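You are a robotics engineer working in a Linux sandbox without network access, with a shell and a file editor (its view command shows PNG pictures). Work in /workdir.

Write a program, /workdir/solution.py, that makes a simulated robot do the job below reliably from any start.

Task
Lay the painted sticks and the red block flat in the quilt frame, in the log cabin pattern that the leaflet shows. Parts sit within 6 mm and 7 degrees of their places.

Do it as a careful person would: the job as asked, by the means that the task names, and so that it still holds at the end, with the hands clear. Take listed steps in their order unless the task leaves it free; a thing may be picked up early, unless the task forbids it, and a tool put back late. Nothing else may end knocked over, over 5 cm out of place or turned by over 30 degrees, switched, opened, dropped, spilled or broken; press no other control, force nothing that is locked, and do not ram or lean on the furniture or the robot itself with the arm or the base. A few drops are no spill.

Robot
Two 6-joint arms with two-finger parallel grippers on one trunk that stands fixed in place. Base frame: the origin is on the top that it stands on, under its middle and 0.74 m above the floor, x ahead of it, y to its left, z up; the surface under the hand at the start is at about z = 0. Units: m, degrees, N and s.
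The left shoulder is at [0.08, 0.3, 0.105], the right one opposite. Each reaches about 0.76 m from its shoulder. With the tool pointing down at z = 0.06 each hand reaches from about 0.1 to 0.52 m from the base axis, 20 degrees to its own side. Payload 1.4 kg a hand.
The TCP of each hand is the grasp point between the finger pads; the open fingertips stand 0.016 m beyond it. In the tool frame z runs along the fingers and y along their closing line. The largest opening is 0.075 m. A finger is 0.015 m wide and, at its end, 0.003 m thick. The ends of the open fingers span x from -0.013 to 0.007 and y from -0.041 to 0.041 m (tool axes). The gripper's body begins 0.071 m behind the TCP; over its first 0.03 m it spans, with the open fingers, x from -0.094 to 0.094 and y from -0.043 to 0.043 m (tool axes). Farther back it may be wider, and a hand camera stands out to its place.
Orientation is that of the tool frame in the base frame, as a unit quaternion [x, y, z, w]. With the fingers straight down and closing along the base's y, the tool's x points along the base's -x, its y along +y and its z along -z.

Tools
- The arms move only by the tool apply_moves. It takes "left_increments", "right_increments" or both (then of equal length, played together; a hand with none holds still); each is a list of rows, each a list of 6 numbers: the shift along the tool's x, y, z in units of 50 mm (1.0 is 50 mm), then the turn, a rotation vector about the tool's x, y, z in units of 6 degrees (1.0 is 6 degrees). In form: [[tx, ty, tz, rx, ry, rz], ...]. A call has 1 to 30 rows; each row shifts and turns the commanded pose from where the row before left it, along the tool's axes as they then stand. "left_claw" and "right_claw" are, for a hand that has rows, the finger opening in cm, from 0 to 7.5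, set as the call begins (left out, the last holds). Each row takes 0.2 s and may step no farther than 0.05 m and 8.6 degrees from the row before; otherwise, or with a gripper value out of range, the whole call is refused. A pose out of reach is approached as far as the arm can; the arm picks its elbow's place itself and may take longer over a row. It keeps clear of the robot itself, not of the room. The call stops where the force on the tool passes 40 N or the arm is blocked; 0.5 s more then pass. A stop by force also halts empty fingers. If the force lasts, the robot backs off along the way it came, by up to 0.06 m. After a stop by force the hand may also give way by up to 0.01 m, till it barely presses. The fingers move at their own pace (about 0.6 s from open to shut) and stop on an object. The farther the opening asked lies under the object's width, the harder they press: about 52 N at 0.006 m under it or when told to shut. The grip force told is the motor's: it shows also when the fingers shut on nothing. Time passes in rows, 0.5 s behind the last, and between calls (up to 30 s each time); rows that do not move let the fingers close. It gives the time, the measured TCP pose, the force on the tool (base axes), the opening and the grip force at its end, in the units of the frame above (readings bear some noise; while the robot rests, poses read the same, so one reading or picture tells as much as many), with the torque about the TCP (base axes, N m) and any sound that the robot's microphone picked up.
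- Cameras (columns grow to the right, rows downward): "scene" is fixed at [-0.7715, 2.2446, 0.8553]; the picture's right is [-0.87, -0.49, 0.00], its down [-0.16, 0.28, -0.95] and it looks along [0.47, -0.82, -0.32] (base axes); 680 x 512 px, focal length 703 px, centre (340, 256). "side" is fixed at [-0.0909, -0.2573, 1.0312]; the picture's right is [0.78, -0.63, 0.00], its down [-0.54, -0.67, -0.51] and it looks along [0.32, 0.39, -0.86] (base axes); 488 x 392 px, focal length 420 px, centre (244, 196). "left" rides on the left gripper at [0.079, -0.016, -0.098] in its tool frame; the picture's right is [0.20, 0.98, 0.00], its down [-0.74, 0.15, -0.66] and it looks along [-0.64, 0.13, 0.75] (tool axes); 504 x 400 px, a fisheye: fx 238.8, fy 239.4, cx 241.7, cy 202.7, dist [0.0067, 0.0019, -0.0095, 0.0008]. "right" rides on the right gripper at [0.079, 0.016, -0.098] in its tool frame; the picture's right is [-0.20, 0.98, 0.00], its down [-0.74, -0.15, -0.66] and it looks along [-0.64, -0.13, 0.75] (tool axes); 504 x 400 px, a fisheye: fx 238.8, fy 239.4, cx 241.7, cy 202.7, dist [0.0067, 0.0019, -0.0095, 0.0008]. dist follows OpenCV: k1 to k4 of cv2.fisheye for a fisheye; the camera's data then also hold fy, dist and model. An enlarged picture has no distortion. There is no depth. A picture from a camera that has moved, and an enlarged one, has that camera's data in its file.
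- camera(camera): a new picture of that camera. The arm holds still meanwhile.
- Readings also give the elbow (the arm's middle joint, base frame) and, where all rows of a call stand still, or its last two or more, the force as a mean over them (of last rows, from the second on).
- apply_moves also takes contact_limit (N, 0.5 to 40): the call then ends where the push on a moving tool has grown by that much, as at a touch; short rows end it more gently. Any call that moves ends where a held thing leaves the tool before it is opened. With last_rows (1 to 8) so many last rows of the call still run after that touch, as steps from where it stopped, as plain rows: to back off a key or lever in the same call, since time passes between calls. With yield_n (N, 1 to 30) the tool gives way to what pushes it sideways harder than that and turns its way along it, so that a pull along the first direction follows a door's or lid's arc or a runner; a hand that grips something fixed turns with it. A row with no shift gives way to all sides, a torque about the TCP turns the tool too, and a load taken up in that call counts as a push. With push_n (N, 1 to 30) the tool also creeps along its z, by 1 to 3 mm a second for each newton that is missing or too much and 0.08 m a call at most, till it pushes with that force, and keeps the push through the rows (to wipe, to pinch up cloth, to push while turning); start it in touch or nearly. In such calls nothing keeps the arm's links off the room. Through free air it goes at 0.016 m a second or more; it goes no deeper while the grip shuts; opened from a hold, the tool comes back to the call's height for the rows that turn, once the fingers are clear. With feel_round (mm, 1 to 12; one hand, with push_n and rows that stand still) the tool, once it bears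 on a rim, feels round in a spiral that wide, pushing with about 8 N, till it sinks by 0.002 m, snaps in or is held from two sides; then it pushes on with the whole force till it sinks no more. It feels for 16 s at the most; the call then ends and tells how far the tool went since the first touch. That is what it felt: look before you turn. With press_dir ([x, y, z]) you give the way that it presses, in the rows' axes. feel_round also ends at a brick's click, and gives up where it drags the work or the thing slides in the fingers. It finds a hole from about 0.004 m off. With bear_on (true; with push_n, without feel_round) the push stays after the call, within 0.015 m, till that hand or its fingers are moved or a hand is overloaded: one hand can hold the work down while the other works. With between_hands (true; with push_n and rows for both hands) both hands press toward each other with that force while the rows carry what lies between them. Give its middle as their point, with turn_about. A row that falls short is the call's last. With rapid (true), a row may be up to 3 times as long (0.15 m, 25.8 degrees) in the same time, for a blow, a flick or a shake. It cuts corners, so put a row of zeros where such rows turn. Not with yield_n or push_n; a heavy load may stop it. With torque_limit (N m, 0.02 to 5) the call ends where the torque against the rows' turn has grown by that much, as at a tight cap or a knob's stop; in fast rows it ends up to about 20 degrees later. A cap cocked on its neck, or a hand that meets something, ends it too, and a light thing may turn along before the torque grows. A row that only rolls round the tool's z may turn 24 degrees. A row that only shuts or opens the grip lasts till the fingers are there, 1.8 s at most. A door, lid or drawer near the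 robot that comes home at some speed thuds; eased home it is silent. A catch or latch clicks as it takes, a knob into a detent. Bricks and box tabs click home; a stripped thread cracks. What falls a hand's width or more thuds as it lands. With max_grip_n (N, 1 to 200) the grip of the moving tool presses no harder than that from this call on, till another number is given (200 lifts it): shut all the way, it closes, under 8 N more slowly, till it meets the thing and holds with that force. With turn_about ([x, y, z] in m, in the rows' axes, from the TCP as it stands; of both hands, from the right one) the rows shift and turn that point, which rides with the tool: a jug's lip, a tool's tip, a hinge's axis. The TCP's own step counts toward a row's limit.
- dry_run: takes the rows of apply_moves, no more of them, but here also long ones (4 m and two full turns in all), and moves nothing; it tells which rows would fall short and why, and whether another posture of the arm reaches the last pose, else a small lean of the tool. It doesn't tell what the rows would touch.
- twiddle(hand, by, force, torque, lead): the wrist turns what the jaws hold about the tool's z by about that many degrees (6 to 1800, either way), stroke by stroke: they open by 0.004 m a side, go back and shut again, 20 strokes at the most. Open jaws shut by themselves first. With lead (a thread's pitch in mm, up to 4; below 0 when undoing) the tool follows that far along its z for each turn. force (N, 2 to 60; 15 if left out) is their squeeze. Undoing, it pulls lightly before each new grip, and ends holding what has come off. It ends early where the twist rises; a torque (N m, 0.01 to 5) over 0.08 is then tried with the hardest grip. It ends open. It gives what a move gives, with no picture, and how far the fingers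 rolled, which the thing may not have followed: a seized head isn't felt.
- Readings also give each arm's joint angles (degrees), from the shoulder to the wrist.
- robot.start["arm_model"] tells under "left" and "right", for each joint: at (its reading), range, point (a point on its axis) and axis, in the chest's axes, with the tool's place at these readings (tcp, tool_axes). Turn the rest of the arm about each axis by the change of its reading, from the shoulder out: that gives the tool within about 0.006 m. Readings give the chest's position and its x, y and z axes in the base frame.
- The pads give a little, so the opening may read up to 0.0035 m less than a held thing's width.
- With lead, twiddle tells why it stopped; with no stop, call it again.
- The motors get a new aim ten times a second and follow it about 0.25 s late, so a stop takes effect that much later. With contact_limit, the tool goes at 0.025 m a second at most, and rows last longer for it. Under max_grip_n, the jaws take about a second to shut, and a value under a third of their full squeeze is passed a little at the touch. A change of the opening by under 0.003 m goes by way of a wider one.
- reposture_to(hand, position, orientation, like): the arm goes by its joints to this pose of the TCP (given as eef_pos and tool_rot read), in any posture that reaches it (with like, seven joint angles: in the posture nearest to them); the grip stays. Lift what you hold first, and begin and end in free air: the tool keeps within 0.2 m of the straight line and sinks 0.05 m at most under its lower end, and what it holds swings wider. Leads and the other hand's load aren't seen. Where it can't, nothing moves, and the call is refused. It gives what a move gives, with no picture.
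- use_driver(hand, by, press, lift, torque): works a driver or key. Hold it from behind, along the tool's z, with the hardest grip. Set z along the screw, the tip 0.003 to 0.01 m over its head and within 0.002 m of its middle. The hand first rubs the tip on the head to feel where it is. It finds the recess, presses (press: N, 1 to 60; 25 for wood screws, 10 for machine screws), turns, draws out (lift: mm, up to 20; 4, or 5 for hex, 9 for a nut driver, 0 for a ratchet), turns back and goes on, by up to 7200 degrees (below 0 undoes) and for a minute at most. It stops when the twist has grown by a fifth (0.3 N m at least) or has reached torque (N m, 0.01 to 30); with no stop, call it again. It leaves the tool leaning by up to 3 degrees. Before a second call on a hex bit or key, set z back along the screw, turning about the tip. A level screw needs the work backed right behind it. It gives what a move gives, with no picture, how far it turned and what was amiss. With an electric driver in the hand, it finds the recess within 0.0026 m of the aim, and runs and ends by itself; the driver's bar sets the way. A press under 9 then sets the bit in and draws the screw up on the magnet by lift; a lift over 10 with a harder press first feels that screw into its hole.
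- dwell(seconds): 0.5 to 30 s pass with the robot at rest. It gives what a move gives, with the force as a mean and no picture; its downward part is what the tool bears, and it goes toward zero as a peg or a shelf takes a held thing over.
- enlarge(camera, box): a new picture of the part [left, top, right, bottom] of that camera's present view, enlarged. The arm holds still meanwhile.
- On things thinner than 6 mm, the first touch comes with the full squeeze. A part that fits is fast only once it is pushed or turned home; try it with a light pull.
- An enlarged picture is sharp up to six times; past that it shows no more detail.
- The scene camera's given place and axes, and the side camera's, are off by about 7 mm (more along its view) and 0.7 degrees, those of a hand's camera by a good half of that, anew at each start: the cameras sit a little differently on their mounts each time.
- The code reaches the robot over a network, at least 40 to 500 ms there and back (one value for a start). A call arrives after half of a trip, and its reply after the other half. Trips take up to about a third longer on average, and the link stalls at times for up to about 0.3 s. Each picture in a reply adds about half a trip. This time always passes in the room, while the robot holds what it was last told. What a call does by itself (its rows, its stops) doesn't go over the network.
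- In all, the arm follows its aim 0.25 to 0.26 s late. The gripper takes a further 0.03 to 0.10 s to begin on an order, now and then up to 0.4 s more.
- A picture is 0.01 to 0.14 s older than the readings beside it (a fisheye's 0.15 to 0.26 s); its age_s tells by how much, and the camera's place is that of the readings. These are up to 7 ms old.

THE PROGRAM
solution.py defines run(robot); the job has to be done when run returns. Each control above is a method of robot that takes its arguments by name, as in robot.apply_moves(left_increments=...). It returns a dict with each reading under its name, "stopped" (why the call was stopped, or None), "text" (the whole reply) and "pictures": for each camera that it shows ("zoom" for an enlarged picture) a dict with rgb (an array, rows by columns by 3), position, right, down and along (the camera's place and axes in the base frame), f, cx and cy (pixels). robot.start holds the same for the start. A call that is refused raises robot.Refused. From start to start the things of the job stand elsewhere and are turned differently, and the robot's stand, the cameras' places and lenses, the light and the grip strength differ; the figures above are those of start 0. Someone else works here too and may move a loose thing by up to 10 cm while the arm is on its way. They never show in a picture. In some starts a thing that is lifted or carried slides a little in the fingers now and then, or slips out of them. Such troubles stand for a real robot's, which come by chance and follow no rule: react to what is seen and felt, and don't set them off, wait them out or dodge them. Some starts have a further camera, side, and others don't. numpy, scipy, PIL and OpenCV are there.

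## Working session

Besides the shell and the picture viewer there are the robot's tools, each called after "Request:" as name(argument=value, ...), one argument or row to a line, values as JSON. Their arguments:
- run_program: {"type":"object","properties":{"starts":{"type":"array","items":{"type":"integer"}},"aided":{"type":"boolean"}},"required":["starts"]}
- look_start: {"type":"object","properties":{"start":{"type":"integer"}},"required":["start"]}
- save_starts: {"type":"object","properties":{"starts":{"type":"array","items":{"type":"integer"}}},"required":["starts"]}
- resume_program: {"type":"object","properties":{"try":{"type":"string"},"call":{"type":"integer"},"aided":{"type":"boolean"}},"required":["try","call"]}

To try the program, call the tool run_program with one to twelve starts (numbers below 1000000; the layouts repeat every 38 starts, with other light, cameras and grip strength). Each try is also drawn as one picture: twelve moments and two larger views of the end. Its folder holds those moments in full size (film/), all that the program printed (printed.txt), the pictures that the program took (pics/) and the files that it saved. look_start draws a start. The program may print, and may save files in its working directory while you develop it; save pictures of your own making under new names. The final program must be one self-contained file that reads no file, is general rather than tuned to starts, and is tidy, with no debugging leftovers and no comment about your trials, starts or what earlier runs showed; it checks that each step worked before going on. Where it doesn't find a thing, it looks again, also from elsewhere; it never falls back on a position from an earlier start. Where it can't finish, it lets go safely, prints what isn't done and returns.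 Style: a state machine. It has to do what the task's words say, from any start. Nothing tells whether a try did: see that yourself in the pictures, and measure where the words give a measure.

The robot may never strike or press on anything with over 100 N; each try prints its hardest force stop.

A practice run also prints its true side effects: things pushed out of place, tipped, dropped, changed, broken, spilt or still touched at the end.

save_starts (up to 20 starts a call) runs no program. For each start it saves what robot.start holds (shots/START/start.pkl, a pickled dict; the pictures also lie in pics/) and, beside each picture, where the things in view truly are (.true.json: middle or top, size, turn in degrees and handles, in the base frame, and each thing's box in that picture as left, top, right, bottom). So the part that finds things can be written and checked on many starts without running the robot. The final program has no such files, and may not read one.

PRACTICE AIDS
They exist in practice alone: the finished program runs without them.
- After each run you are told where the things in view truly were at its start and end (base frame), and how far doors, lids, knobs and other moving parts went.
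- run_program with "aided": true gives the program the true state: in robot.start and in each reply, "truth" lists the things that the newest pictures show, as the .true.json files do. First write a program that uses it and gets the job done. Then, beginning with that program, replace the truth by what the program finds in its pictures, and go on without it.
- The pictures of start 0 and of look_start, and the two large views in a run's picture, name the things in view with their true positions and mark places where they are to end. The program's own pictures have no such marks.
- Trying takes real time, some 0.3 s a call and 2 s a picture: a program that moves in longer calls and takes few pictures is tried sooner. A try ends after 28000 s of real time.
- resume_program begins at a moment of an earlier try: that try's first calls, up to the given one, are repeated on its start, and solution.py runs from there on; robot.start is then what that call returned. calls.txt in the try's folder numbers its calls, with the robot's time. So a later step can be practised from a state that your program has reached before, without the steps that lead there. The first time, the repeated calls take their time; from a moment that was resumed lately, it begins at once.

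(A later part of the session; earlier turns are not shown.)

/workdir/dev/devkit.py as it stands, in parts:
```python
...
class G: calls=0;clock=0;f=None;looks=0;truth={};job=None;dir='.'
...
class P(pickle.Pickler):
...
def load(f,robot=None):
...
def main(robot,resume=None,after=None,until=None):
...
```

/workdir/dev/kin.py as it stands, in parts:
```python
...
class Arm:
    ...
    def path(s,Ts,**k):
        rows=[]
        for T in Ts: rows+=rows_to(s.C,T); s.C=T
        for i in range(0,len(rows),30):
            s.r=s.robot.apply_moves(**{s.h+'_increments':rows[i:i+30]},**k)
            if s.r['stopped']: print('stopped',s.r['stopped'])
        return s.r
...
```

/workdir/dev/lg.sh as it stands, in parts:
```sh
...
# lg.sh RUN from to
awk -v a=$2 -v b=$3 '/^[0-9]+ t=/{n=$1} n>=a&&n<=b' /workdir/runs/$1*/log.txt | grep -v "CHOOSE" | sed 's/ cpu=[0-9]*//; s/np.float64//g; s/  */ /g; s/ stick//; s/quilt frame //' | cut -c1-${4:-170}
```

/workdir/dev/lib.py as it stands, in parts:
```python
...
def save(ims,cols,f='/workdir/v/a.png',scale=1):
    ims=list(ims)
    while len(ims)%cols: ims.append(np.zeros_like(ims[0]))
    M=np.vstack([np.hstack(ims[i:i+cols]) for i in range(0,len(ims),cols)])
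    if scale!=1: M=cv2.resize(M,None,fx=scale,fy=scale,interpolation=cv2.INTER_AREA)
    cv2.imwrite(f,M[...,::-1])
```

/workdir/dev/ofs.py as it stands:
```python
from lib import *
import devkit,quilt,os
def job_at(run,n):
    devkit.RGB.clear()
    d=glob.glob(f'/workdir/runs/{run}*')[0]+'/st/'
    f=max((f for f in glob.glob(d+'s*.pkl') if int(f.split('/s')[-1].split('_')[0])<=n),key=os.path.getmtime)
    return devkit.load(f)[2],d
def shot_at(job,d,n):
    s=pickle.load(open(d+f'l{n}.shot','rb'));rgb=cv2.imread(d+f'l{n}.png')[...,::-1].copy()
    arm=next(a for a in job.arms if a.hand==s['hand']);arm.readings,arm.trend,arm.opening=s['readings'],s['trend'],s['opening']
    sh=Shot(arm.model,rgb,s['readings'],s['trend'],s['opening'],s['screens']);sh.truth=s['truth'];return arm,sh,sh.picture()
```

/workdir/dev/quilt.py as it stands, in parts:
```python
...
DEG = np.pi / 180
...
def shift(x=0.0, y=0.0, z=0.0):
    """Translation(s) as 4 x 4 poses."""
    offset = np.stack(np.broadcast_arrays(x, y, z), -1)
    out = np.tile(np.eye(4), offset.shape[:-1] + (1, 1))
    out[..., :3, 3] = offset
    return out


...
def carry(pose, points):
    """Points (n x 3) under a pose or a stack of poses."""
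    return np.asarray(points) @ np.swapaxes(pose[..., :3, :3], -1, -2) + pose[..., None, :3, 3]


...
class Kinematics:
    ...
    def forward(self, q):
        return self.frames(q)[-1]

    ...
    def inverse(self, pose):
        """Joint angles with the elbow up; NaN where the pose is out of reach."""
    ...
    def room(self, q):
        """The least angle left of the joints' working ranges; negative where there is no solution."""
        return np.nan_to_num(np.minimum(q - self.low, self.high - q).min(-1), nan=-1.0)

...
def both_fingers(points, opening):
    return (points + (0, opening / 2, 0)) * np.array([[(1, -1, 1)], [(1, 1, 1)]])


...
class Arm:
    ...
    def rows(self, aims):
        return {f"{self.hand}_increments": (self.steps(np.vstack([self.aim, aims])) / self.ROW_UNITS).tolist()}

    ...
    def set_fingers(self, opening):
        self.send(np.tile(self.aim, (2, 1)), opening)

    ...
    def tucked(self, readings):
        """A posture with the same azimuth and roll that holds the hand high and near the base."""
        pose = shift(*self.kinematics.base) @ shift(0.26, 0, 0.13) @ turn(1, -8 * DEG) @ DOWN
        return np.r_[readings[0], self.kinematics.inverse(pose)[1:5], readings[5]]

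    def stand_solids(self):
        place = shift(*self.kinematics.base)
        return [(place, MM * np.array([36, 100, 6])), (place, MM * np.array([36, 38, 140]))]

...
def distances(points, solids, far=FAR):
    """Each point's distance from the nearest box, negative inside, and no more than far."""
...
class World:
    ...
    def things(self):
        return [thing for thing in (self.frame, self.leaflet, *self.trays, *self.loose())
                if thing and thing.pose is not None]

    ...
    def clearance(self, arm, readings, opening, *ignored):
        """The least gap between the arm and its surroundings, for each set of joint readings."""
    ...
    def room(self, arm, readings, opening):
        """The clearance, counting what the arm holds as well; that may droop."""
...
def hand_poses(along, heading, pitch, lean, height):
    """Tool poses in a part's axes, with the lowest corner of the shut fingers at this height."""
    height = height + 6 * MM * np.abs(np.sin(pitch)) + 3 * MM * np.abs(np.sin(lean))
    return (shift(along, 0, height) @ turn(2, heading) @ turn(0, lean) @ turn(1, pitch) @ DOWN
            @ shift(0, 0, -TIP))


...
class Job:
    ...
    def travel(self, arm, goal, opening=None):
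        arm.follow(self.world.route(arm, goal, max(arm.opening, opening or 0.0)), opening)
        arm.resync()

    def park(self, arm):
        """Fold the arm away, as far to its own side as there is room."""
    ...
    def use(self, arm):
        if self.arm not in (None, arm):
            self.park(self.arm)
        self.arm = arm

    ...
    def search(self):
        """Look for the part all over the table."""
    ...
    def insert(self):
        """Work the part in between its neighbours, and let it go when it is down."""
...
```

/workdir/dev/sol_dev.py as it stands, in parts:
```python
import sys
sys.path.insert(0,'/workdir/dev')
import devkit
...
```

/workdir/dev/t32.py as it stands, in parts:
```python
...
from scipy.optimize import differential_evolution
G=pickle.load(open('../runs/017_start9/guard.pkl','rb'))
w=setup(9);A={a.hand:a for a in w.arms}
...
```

Request:
resume_program(
  try="020_start39",
  call=762,
  aided=true,
)

```text
start 39: the program ran to its end; ended at 1276 s after 27 calls; force stops 0; side effects: none; picture: runs/021_start39/film.png
truly, at the start (base frame, m): quilt frame middle [0.213, 0.009, 0.01], turned 94.0 degrees; red block middle [0.117, 0.205, 0.009], turned -154.0 degrees; short yellow stick middle [0.38, 0.125, 0.009], turned 66.0 degrees; long yellow stick middle [0.589, 0.42, 0.009], turned -167.0 degrees; short teal stick middle [0.133, -0.233, 0.009], turned 130.0 degrees; long teal stick middle [0.482, 0.085, 0.009], turned 132.0 degrees; short pink stick middle [0.334, 0.51, 0.009], turned -14.0 degrees; long pink stick middle [0.284, 0.267, 0.014], turned -100.0 degrees; short purple stick middle [0.249, -0.271, 0.014], turned -169.0 degrees; long purple stick middle [0.384, -0.065, 0.009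], turned 113.0 degrees; short beige stick middle [0.272, 0.335, 0.014], turned 0.0 degrees; long beige stick middle [0.439, 0.209, 0.014], turned -156.0 degrees; short blue stick middle [0.3, -0.17, 0.014], turned 1.0 degrees; long blue stick middle [0.41, -0.37, 0.014], turned 0.0 degrees; short white stick middle [0.29, 0.385, 0.014], turned 0.0 degrees; long white stick middle [0.401, 0.285, 0.014], turned 0.0 degrees
truly, at the end (base frame, m): quilt frame middle [0.213, 0.009, 0.01], turned 94.0 degrees; red block middle [0.117, 0.205, 0.009], turned -154.0 degrees; short yellow stick middle [0.38, 0.125, 0.009], turned 66.0 degrees; long yellow stick middle [0.589, 0.42, 0.009], turned -167.0 degrees; short teal stick middle [0.133, -0.233, 0.009], turned 130.0 degrees; long teal stick middle [0.185, 0.006, 0.02], turned 95.0 degrees; short pink stick middle [0.214, -0.037, 0.02], turned -176.0 degrees; long pink stick middle [0.259, 0.005, 0.02], turned -85.0 degrees; short purple stick middle [0.219, 0.056, 0.02], turned -176.0 degrees; long purple stick middle [0.166, 0.005, 0.02], turned 94.0 degrees; short beige stick middle [0.216, -0.055, 0.02], turned 4.0 degrees; long beige stick middle [0.277, 0.006, 0.02], turned 94.0 degrees; short blue stick middle [0.218, 0.074, 0.02], turned -176.0 degrees; long blue stick middle [0.149, 0.005, 0.02], turned 94.0 degrees; short white stick middle [0.218, -0.072, 0.02], turned 4.0 degrees; long white stick middle [0.295, 0.006, 0.02], turned -86.0 degrees
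meet the robot's body
1.7 [ 87. -15. 135.  77.  12. -41.] row 3, 4, 5, 6, 7, 8, 9, 10, 11 (row 3: the arm would meet the robot's body
2.1 [ 19. -38. 138.  78.   4.  69.] row 3, 4, 5, 6, 7, 8, 9, 10, 11 (row 3: the arm would meet the robot's body
3.8 [-13.  -5. 133.  78. -20.  34.] row 3, 4, 5, 6, 7, 8, 9, 10, 11 (row 3: the arm would meet the robot's body
4.5 [ 91.  -0. 134.  78.  19. -33.] row 3, 4, 5, 6, 7, 8, 9, 10, 11 (row 3: the arm would meet the robot's body
4.6 [ 72. -37. 139.  79.  -3. -74.] row 3, 4, 5, 6, 7, 8, 9, 10, 11 (row 3: the arm would meet the robot's body
5.1 [ 73. -23. 134.  76.   2. -40.] row 3, 4, 5, 6, 7, 8, 9, 10, 11 (row 3: the arm would meet the robot's body
5.1 [  5. -22. 134.  76.  -7.  39.] row 3, 4, 5, 6, 7, 8, 9, 10, 11 (row 3: the arm would meet the robot's body
5.4 [ 51. -24. 133.  86.  17. 102.] row 3, 4, 5, 6, 7, 8, 9, 10, 11 (row 3: the arm would meet the robot's body
5.5 [ 33. -25. 133.  85. -24. -97.] row 3, 4, 5, 6, 7, 8, 9, 10, 11 (row 3: the arm would meet the robot's body
6.0 [-21. -16. 137.  77. -18.  43.] row 3, 4, 5, 6, 7, 8, 9, 10, 11 (row 3: the arm would meet the robot's body
6.6 [ 99. -17. 137.  77.  13. -44.] row 3, 4, 5, 6, 7, 8, 9, 10, 11 (row 3: the arm would meet the robot's body
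7.0 [  5. -37. 139.  79.  -3.  72.] row 3, 4, 5, 6, 7, 8, 9, 10, 11 (row 3: the arm would meet the robot's body
7.9 [-11.   7. 128.  82. -19.  37.] row 3, 6, 7 (row 3: the arm would meet the robot's body; short by 0.004 m a
8.0 [ 66. -25. 134.  87.  25. 101.] row 3, 4, 5, 6, 7, 8, 9, 10, 11 (row 3: the arm would meet the robot's body
left 8
9.6 [-83.  28.  84.  25.  -6. -39.] row 4, 5, 6, 7, 8, 9, 10, 11 (row 4: the arm would meet the other arm; shor
13.2 [-84.  32.  74.  39. -11. -54.] row 4, 5, 6, 7, 8, 9, 10, 11 (row 4: the arm would meet the other arm; shor
16.9 [-85.  32.  77.  32. -17. -54.] row 3, 4, 5, 6, 7, 8, 9, 10, 11 (row 3: the arm would meet the other arm; s
21.0 [-87.  30.  81.  31. -18. -55.] row 4, 5, 6, 7, 8, 9, 10, 11 (row 4: the arm would meet the other arm; shor
27.0 [-83.  29.  84.  25.  -6. -39.] row 5, 6, 7, 8, 9, 10, 11 (row 5: the arm would meet the robot's body; shor
28.8 [-82.  36.  67.  47.  -4. -52.] row 4, 5, 6, 7, 8, 9, 10, 11 (row 4: the arm would meet the other arm; shor
33.7 [-80.  29.  83.  25.   7. -24.] row 5, 6, 7, 8, 9, 10, 11 (row 5: the arm would meet the robot's body; shor
40.7 [-80.  30.  83.  25.   7. -24.] row 5, 6, 7, 8, 9, 10, 11 (row 5: the arm would meet the robot's body; shor
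```

```bash
cd /workdir; cat > solution.py <<'E'
import sys,re,pickle
sys.path.insert(0,'/workdir/dev')
import devkit
from quilt import *
def after(job,robot):
    devkit.G.f=None
    w=job.world;rg=np.random.default_rng(0);L,R=job.arms;data=[]
    def probe(arm,centre,rlo,rhi,calls,tag):
        other=L if arm is R else R;n=200000
        r,a,z,h,p,l=rg.uniform((rlo,-np.pi,0.0,0,-1.0,-.5),(rhi,np.pi,.05,2*np.pi,1.0,.5),(n,6)).T
        T=shift(centre[0]+r*np.cos(a),centre[1]+r*np.sin(a),z)@hand_poses(0,h,p,l,0)
        q=arm.kinematics.inverse(T);q=q[(arm.kinematics.room(q)>0)&(T[:,0,3]>.03)][:9000]
        g=np.concatenate([w.clearance(arm,c,.03,*w.things()) for c in np.array_split(q,12)]);q=q[g>-.004]
        for k in range(calls):
            i=rg.integers(len(q));seq=[q[i]];left=np.delete(q,i,0)
            for _ in range(21):
                j=np.abs(left-seq[-1]).max(1).argmin();seq.append(left[j]);left=np.delete(left,j,0)
            above=[arm.tucked(e*(0.6,1,1,1,1,1)) for e in (arm.readings,seq[0])]
            try: t=robot.dry_run(**arm.rows(np.array(above+seq)))['text']
            except robot.Refused as e: continue
            m=re.search(r'fall short: row ([\d, ]+)\(row \d+: ([^;]*)',t);bad={int(x) for x in m[1].replace(',',' ').split()} if m else set()
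            data.append(dict(tag=tag,hand=arm.hand,q=np.array(seq),bad=np.array([k+3 in bad for k in range(len(seq))]),why=m and m[2],other=other.readings,open=arm.opening))
    job.use(R);job.park(L)
    probe(R,R.kinematics.base,.06,.17,120,'own')
    probe(R,(0,0),.07,.18,50,'trunk')
    job.use(L);job.park(R)
    probe(L,R.kinematics.base,.06,.2,60,'other40')
    job.use(R);job.travel(R,R.tucked(np.r_[-80*DEG,np.zeros(5)]));R.rest=R.readings
    probe(L,R.kinematics.base,.06,.2,60,'other80')
    pickle.dump(data,open('/workdir/dev/guard.pkl','wb'));pickle.dump(data,open('guard.pkl','wb'));print(len(data),L.opening,R.opening,R.readings/DEG)
def run(robot):
    devkit.main(robot,resume='/workdir/runs/020_start39/st/s762_plan.pkl',after=after)
E
```

```text
(no output)
```

Request:
resume_program(
  try="020_start39",
  call=762,
  aided=false,
)

```text
start 39: the program ran to its end; ended at 1344 s after 294 calls; force stops 0; side effects: none; picture: runs/022_start39/film.png
truly, at the start (base frame, m): quilt frame middle [0.213, 0.009, 0.01], turned 94.0 degrees; red block middle [0.117, 0.205, 0.009], turned -154.0 degrees; short yellow stick middle [0.38, 0.125, 0.009], turned 66.0 degrees; long yellow stick middle [0.589, 0.42, 0.009], turned -167.0 degrees; short teal stick middle [0.133, -0.233, 0.009], turned 130.0 degrees; long teal stick middle [0.482, 0.085, 0.009], turned 132.0 degrees; short pink stick middle [0.334, 0.51, 0.009], turned -14.0 degrees; long pink stick middle [0.284, 0.267, 0.014], turned -100.0 degrees; short purple stick middle [0.249, -0.271, 0.014], turned -169.0 degrees; long purple stick middle [0.384, -0.065, 0.009], turned 113.0 degrees; short beige stick middle [0.272, 0.335, 0.014], turned 0.0 degrees; long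 beige stick middle [0.439, 0.209, 0.014], turned -156.0 degrees; short blue stick middle [0.3, -0.17, 0.014], turned 1.0 degrees; long blue stick middle [0.41, -0.37, 0.014], turned 0.0 degrees; short white stick middle [0.29, 0.385, 0.014], turned 0.0 degrees; long white stick middle [0.401, 0.285, 0.014], turned 0.0 degrees
truly, at the end (base frame, m): quilt frame middle [0.213, 0.009, 0.01], turned 94.0 degrees; red block middle [0.117, 0.205, 0.009], turned -154.0 degrees; short yellow stick middle [0.38, 0.125, 0.009], turned 66.0 degrees; long yellow stick middle [0.589, 0.42, 0.009], turned -167.0 degrees; short teal stick middle [0.133, -0.233, 0.009], turned 130.0 degrees; long teal stick middle [0.185, 0.006, 0.02], turned 95.0 degrees; short pink stick middle [0.214, -0.037, 0.02], turned -176.0 degrees; long pink stick middle [0.259, 0.005, 0.02], turned -85.0 degrees; short purple stick middle [0.219, 0.056, 0.02], turned -176.0 degrees; long purple stick middle [0.166, 0.005, 0.02], turned 94.0 degrees; short beige stick middle [0.216, -0.055, 0.02], turned 4.0 degrees; long beige stick middle [0.277, 0.006, 0.02], turned 94.0 degrees; short blue stick middle [0.218, 0.074, 0.02], turned -176.0 degrees; long blue stick middle [0.149, 0.005, 0.02], turned 94.0 degrees; short white stick middle [0.218, -0.072, 0.02], turned 4.0 degrees; long white stick middle [0.295, 0.006, 0.02], turned -86.0 degrees
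290 0.0747 0.0751 [-80.2  -1.2  89.7  83.1   0.1   0.2]
```

```bash
cd /workdir/dev; ls guard.pkl ../runs/022_start39/guard.pkl; cat > t53.py <<'E'
from ofs import *
import collections
D=pickle.load(open('../runs/022_start39/guard.pkl','rb'));job,d=job_at('020_start39',762);L,R=job.arms
print(L.kinematics.base,R.kinematics.base,R.kinematics.shoulder,R.kinematics.links,R.kinematics.tcp,R.kinematics.low/DEG,R.kinematics.high/DEG)
for tag in('own','trunk','other40','other80'):
    S=[x for x in D if x['tag']==tag];q=np.vstack([x['q'] for x in S]);bad=np.concatenate([x['bad'] for x in S]);arm=R if S[0]['hand']=='right' else L
    print(tag,len(q),bad.mean().round(2),collections.Counter(x['why'] for x in S))
    T=arm.kinematics.forward(q);c=R.kinematics.base if tag!='trunk' else np.zeros(2)
    # distance of tool-axis points from the vertical axis
    for name,p in dict(tip=(0,0,16),tcp=(0,0,0),z30=(0,0,-30),z50=(0,0,-50),z70=(0,0,-70),z100=(0,0,-100),cam=(79,16,-98),car=(-94,0,-80),car2=(-60,0,-80)).items():
        r=np.linalg.norm(carry(T,[np.array(p)*MM])[:,0,:2]-c,axis=1);ths=np.arange(.02,.25,.002);e=[((r<t)!=bad).mean() for t in ths];print('   ',name,'%.0f err %.2f'%(ths[np.argmin(e)]*1e3,min(e)),end='')
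    print()
    r=np.linalg.norm(T[:,:2,3]-c,axis=1);print('    bad share by r',[(int(a*1e3),round(bad[(r>a)&(r<a+.015)].mean(),2)) for a in np.arange(.06,.2,.015) if ((r>a)&(r<a+.015)).any()])
E
python t53.py | sed 's/np.float64//g'
```

```text
../runs/022_start39/guard.pkl
guard.pkl
[0.1 0.3] [ 0.1 -0.3] ((0.020000999975001255), (0.1052)) [0.3 0.3 0.1] [ 0.  -0.   0.2] [-142.   -82.    12.   -68.2  -82.  -112. ] [167.  112.  155.2  95.8  82.  112. ]
own 2640 0.6 Counter({"the arm would meet the robot's body": 118, None: 2})
    tip 136 err 0.34    tcp 138 err 0.31    z30 140 err 0.28    z50 148 err 0.26    z70 134 err 0.24    z100 144 err 0.23    cam 210 err 0.40    car 200 err 0.23    car2 176 err 0.22
    bad share by r [(60, (0.94)), (75, (0.9)), (90, (0.77)), (105, (0.67)), (120, (0.61)), (135, (0.47)), (150, (0.35)), (164, (0.16))]
trunk 1100 0.21 Counter({"the arm would meet the robot's body": 38, None: 11, 'joint 6 at its end (1 is at the shoulder)': 1})
    tip 20 err 0.21    tcp 76 err 0.21    z30 20 err 0.21    z50 20 err 0.21    z70 20 err 0.21    z100 20 err 0.21    cam 20 err 0.21    car 20 err 0.21    car2 20 err 0.21
    bad share by r [(75, (0.28)), (90, (0.18)), (105, (0.18)), (120, (0.19)), (135, (0.16)), (150, (0.25)), (164, (0.33)), (180, (0.2))]
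other40 1320 0.32 Counter({"the arm would meet the robot's body": 51, 'the arm would meet the other arm': 5, None: 4})
    tip 130 err 0.26    tcp 136 err 0.24    z30 148 err 0.22    z50 160 err 0.20    z70 168 err 0.20    z100 178 err 0.22    cam 210 err 0.30    car 20 err 0.32    car2 128 err 0.31
    bad share by r [(75, (1.0)), (90, (0.88)), (105, (0.74)), (120, (0.69)), (135, (0.44)), (150, (0.32)), (164, (0.14)), (180, (0.12)), (195, (0.1))]
other80 1320 0.45 Counter({"the arm would meet the robot's body": 55, None: 5})
    tip 146 err 0.22    tcp 152 err 0.22    z30 156 err 0.21    z50 158 err 0.21    z70 166 err 0.22    z100 174 err 0.27    cam 230 err 0.31    car 170 err 0.44    car2 146 err 0.37
    bad share by r [(60, (1.0)), (75, (0.97)), (90, (0.87)), (105, (0.84)), (120, (0.71)), (135, (0.54)), (150, (0.34)), (164, (0.14)), (180, (0.1)), (195, (0.02))]
```

```bash
cd /workdir/dev; cat > t54.py <<'E'
from ofs import *
from scipy.optimize import minimize
np.set_printoptions(precision=0)
D=pickle.load(open('../runs/022_start39/guard.pkl','rb'));job,d=job_at('020_start39',762);L,R=job.arms;w=job.world
def get(tags):
    S=[x for x in D if x['tag'] in tags];q=np.vstack([x['q'] for x in S]);bad=np.concatenate([x['bad'] for x in S]);arm=R if S[0]['hand']=='right' else L
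    return arm,q,bad
def best(g,bad):
    o=np.argsort(g);b=bad[o];e=np.cumsum(~b)+(b.sum()-np.cumsum(b));return e.min()/len(g),g[o][e.argmin()]
def pts(arm,q):
    T=arm.kinematics.forward(q);f=both_fingers(FINGER_SKIN,.075).reshape(-1,3)
    return dict(fing=carry(T,f),hand=carry(T,HAND_SKIN),axis=carry(T,[(0,0,z) for z in np.linspace(-.2,0,21)]),all=carry(T,np.vstack([f,HAND_SKIN])))
for tags in(['own'],['other40'],['other80']):
    arm,q,bad=get(tags);P=pts(arm,q);b=R.kinematics.base;print(tags)
    for k,p in P.items():
        res=[]
        for h in np.arange(0,.2,.02):
            for x0 in (-.02,0,.02):
                g=np.linalg.norm(np.dstack([p[...,0]-b[0]-x0,p[...,1]-b[1],np.maximum(p[...,2]-h,0)]),axis=-1).min(1);res.append((*best(g,bad),h,x0))
        print('  ',k,'err %.3f thr %.3f h %.2f x0 %.2f'%min(res))
    g=distances(P['all'],R.stand_solids(),.2).min(1);print('   stand boxes',best(g,bad))
E
python t54.py | sed 's/np.float64//g'
```

```text
['own']
   fing err 0.197 thr 0.094 h 0.12 x0 -0.02
   hand err 0.243 thr 0.131 h 0.06 x0 -0.02
   axis err 0.243 thr 0.144 h 0.16 x0 -0.02
   all err 0.216 thr 0.102 h 0.06 x0 -0.02
   stand boxes ((0.2537878787878788), (0.029017883635278716))
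['other40']
   fing err 0.154 thr 0.120 h 0.02 x0 -0.02
   hand err 0.263 thr 0.098 h 0.16 x0 -0.02
   axis err 0.207 thr 0.147 h 0.02 x0 -0.02
   all err 0.152 thr 0.125 h 0.00 x0 -0.02
   stand boxes ((0.22424242424242424), (0.03270587932999251))
['other80']
   fing err 0.154 thr 0.126 h 0.00 x0 -0.02
   hand err 0.345 thr 0.107 h 0.16 x0 -0.02
   axis err 0.186 thr 0.158 h 0.04 x0 -0.02
   all err 0.157 thr 0.125 h 0.00 x0 -0.02
   stand boxes ((0.2515151515151515), (0.0358063602961843))
```

```bash
cd /workdir/dev; cat > t55.py <<'E'
from ofs import *
D=pickle.load(open('../runs/022_start39/guard.pkl','rb'));job,d=job_at('020_start39',762);L,R=job.arms;ims=[]
for tags in(['own'],['trunk'],['other40','other80']):
    S=[x for x in D if x['tag'] in tags];q=np.vstack([x['q'] for x in S]);bad=np.concatenate([x['bad'] for x in S]);arm=R if S[0]['hand']=='right' else L
    T=arm.kinematics.forward(q);I=np.full((700,420,3),255,np.uint8);px=lambda p:(int((p[0]+.05)*1300),int((.04-p[1])*1300) if tags!=['trunk'] else int((.25-p[1])*1300))
    for t,b in zip(T,bad): cv2.circle(I,px(t[:2,3]),2,(255,0,0) if b else (0,160,0),-1)
    for pose,h in R.stand_solids()+TRUNK[:3]: cv2.polylines(I,[np.array([px(p) for p in carry(pose,np.array([(1,1,0),(1,-1,0),(-1,-1,0),(-1,1,0)])*h)])],True,(0,0,255))
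    ims.append(I)
save(ims,3)
for x in D[:14]: print(''.join('X' if b else '.' for b in x['bad']))
E
python t55.py
```

```text
.........X...XXXXXXXXX
..........XXXXXXXXXXXX
XXXXXXXXXXXXXXXXXXXXXX
.....XX..X.XXXX..X..XX
XXXXXXXXXXX...XXXXXXXX
.......XX...X....XXXXX
....XXXXX......XXXX...
..XXX...XX..X...X.....
.............X........
XXXXX........X.....XXX
....X.......XXX.XXXXX.
..XX.XXXXXX..XXXXXX...
...XXXXX.XXXXXXXXXXXXX
..XXXXX.....XX....XXXX
```

View /workdir/v/a.png

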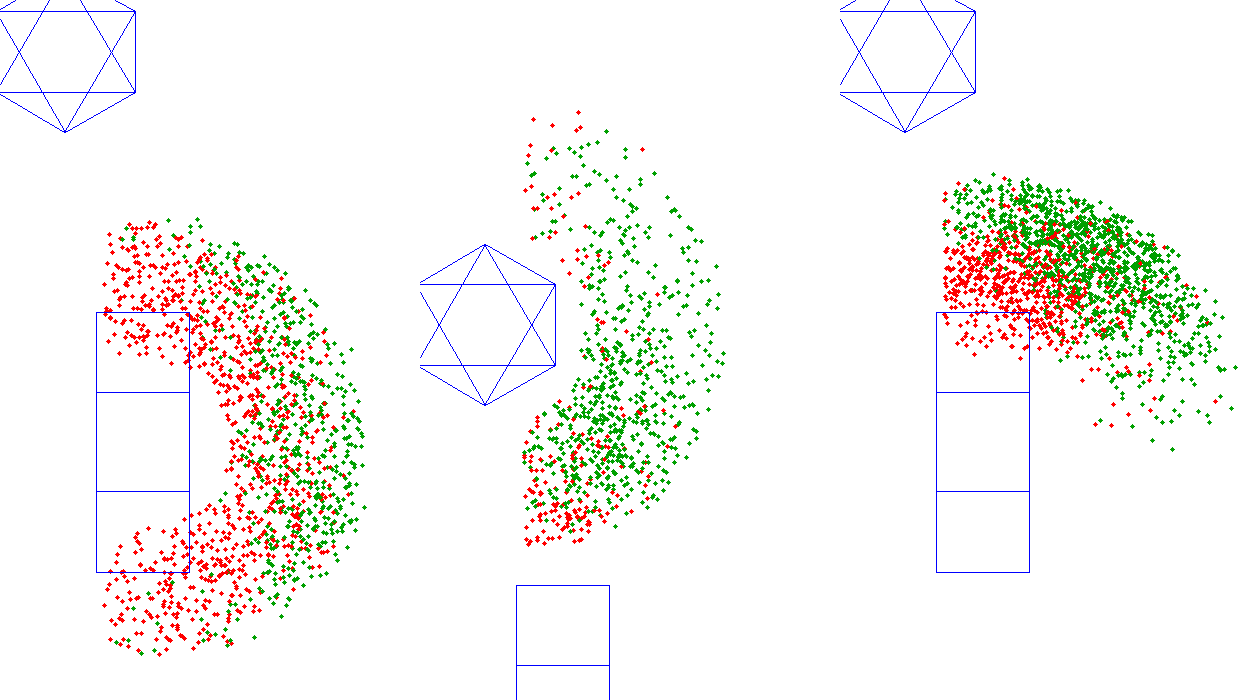

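```bash
cd /workdir/dev; cat > t56.py <<'E'
from ofs import *
from scipy.optimize import differential_evolution
np.set_printoptions(precision=0)
D=pickle.load(open('../runs/022_start39/guard.pkl','rb'));job,d=job_at('020_start39',762);L,R=job.arms;w=job.world;b=R.kinematics.base
def get(tags):
    S=[x for x in D if x['tag'] in tags];q=np.vstack([x['q'] for x in S]);bad=np.concatenate([x['bad'] for x in S]);arm=R if S[0]['hand']=='right' else L
    return arm,q[::2],bad[::2]
def box(p,h): 
    e=np.abs(p)-h;return (np.linalg.norm(np.maximum(e,0),axis=-1)+np.minimum(e.max(-1),0)).min(1)
for tags in(['own'],['other40','other80']):
  arm,q,bad=get(tags);T=arm.kinematics.forward(q)
  for op in (.075,.03):
    F=(carry(T,both_fingers(FINGER_SKIN[[0,3,4,7,24,27,32,35,36,39,48,51,52,55]],op).reshape(-1,3))-(*b,0)).astype(np.float32)*1e3;H=(carry(T,HAND_SKIN)-(*b,0)).astype(np.float32)*1e3
    def g(v):
        hx,hy,hz,cx,cz,mf,mh=v
        return np.min([box(F,(hx,hy,hz))-mf,box(H,(hx,hy,hz))-mh,box(F,(cx,cx,cz))-mf,box(H,(cx,cx,cz))-mh],0)
    r=differential_evolution(lambda v:(1/(1+np.exp(np.clip(np.where(bad,-1,1)*g(v)/3,-30,30)))).mean(),[(20,90),(60,160),(0,120),(20,70),(60,200),(-5,60),(-15,60)],maxiter=14,popsize=6,seed=0,polish=False)
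    G=g(r.x);print(tags,op,r.x,'miss-bad %.3f false-bad %.3f'%(((G>0)&bad).mean(),((G<0)&~bad).mean()),flush=True)
E
python t56.py | sed 's/np.float64//g'
```

```text
['own'] 0.075 [ 24. 102.  53.  37. 185.  28. -14.] miss-bad 0.071 false-bad 0.106
['own'] 0.03 [ 31. 104.  95.  42. 106.  19.  33.] miss-bad 0.083 false-bad 0.105
['other40', 'other80'] 0.075 [ 25.  96.  55.  23. 173.  20.  -5.] miss-bad 0.094 false-bad 0.036
['other40', 'other80'] 0.03 [ 21. 103.  42.  40.  87.  33.  -3.] miss-bad 0.095 false-bad 0.067
```

```bash
cd /workdir; cat > solution.py <<'E'
import sys,re,pickle
sys.path.insert(0,'/workdir/dev')
import devkit
from quilt import *
def after(job,robot):
    devkit.G.f=None
    w=job.world;L,R=job.arms;D=pickle.load(open('/workdir/runs/022_start39/guard.pkl','rb'));out=[]
    def probe(arm,x,**k):
        seq=list(x['q']);above=[arm.tucked(e*(0.6,1,1,1,1,1)) for e in (arm.readings,seq[0])]
        t=robot.dry_run(**arm.rows(np.array(above+seq)),**k)['text']
        m=re.search(r'fall short: row ([\d, ]+)\(row \d+: ([^;]*)',t);bad={int(x) for x in m[1].replace(',',' ').split()} if m else set()
        return np.array([k+3 in bad for k in range(len(seq))])
    job.use(R);job.park(L)
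    try: print('claw',sum(probe(R,x,right_claw=0.0).sum() for x in D[:10]))
    except Exception as e: print(e)
    for op in (.075,.03,0):
        R.set_fingers(op);R.set_fingers(op);print(op,R.opening,sum(probe(R,x).sum() for x in D[:10]),sum(x['bad'].sum() for x in D[:10]))
    R.set_fingers(.03)
    for x in D[:120]: out.append(dict(x,bad=probe(R,x)))
    pickle.dump(out,open('guard.pkl','wb'))
def run(robot):
    devkit.main(robot,resume='/workdir/runs/020_start39/st/s762_plan.pkl',after=after)
E
```

```text
(no output)
```

Request:
resume_program(
  try="020_start39",
  call=762,
  aided=false,
)

```text
start 39: the program ran to its end; ended at 1311 s after 169 calls; force stops 0; side effects: none; picture: runs/023_start39/film.png
truly, at the start (base frame, m): quilt frame middle [0.213, 0.009, 0.01], turned 94.0 degrees; red block middle [0.117, 0.205, 0.009], turned -154.0 degrees; short yellow stick middle [0.38, 0.125, 0.009], turned 66.0 degrees; long yellow stick middle [0.589, 0.42, 0.009], turned -167.0 degrees; short teal stick middle [0.133, -0.233, 0.009], turned 130.0 degrees; long teal stick middle [0.482, 0.085, 0.009], turned 132.0 degrees; short pink stick middle [0.334, 0.51, 0.009], turned -14.0 degrees; long pink stick middle [0.284, 0.267, 0.014], turned -100.0 degrees; short purple stick middle [0.249, -0.271, 0.014], turned -169.0 degrees; long purple stick middle [0.384, -0.065, 0.009], turned 113.0 degrees; short beige stick middle [0.272, 0.335, 0.014], turned 0.0 degrees; long beige stick middle [0.439, 0.209, 0.014], turned -156.0 degrees; short blue stick middle [0.3, -0.17, 0.014], turned 1.0 degrees; long blue stick middle [0.41, -0.37, 0.014], turned 0.0 degrees; short white stick middle [0.29, 0.385, 0.014], turned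 0.0 degrees; long white stick middle [0.401, 0.285, 0.014], turned 0.0 degrees
truly, at the end (base frame, m): quilt frame middle [0.213, 0.009, 0.01], turned 94.0 degrees; red block middle [0.117, 0.205, 0.009], turned -154.0 degrees; short yellow stick middle [0.38, 0.125, 0.009], turned 66.0 degrees; long yellow stick middle [0.589, 0.42, 0.009], turned -167.0 degrees; short teal stick middle [0.133, -0.233, 0.009], turned 130.0 degrees; long teal stick middle [0.185, 0.006, 0.02], turned 95.0 degrees; short pink stick middle [0.214, -0.037, 0.02], turned -176.0 degrees; long pink stick middle [0.259, 0.005, 0.02], turned -85.0 degrees; short purple stick middle [0.219, 0.056, 0.02], turned -176.0 degrees; long purple stick middle [0.166, 0.005, 0.02], turned 94.0 degrees; short beige stick middle [0.216, -0.055, 0.02], turned 4.0 degrees; long beige stick middle [0.277, 0.006, 0.02], turned 94.0 degrees; short blue stick middle [0.218, 0.074, 0.02], turned -176.0 degrees; long blue stick middle [0.149, 0.005, 0.02], turned 94.0 degrees; short white stick middle [0.218, -0.072, 0.02], turned 4.0 degrees; long white stick middle [0.295, 0.006, 0.02], turned -86.0 degrees
claw 107
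0.075 0.0751 107 107
0.03 0.0301 79 107
0 0.0 64 107
```

```bash
cd /workdir/dev; cat > t57.py <<'E'
from ofs import *
from scipy.optimize import differential_evolution
np.set_printoptions(precision=0)
job,d=job_at('020_start39',762);L,R=job.arms;w=job.world;b=R.kinematics.base
def box(p,h): 
    e=np.abs(p)-h;return (np.linalg.norm(np.maximum(e,0),axis=-1)+np.minimum(e.max(-1),0))
S=pickle.load(open('../runs/023_start39/guard.pkl','rb'));q=np.vstack([x['q'] for x in S]);bad=np.concatenate([x['bad'] for x in S]);T=R.kinematics.forward(q);print(bad.mean())
T=shift(-b[0],-b[1])@T
# K spheres on the hand against plate box and column
def g(v):
    P=carry(T,v[5:].reshape(-1,4)[:,:3]*MM)*1e3;r=v[5:].reshape(-1,4)[:,3]
    return (np.minimum(box(P,v[:3]),box(P,(v[3],v[3],v[4])))-r).min(1)
bd=[(20,60),(80,120),(0,120),(20,60),(60,200)]+[(-20,20),(-1,1),(-40,16),(0,80)]+[(-90,0),(-1,1),(-120,-40),(0,90)]+[(0,100),(-30,30),(-140,-60),(0,80)]
r=differential_evolution(lambda v:(1/(1+np.exp(np.clip(np.where(bad,-1,1)*g(v)/3,-30,30)))).mean(),bd,maxiter=150,popsize=6,seed=0,polish=False)
G=g(r.x);print(r.x[:5],r.x[5:].reshape(-1,4),'miss-bad %.3f false-bad %.3f'%(((G>0)&bad).mean(),((G<0)&~bad).mean()),flush=True)
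A=np.hstack([carry(T,both_fingers(FINGER_SKIN,.03).reshape(-1,3)),carry(T,HAND_SKIN)])*1e3;m=np.r_[np.zeros(112),np.full(len(HAND_SKIN),5)]
for h in [(36,100,6),(36,100,60),(45,110,60),(50,115,65),(55,120,70),(60,125,75),(55,120,40),(55,120,100)]:
    G=(np.minimum(box(A,h),box(A,(36,38,140)))-m).min(1);print(h,'miss-bad %.3f false-bad %.3f'%(((G>0)&bad).mean(),((G<0)&~bad).mean()))
E
python t57.py | sed 's/np.float64//g'
```

```text
0.42537878787878786
[ 21. 109.  69.  37. 183.] [[ -3.   1.  -5.  39.]
 [-31.   1. -80.  70.]
 [ 91.  27. -64.   5.]] miss-bad 0.083 false-bad 0.042
(36, 100, 6) miss-bad 0.386 false-bad 0.006
(36, 100, 60) miss-bad 0.207 false-bad 0.009
(45, 110, 60) miss-bad 0.146 false-bad 0.036
(50, 115, 65) miss-bad 0.115 false-bad 0.066
(55, 120, 70) miss-bad 0.092 false-bad 0.100
(60, 125, 75) miss-bad 0.068 false-bad 0.147
(55, 120, 40) miss-bad 0.168 false-bad 0.056
(55, 120, 100) miss-bad 0.064 false-bad 0.150
```

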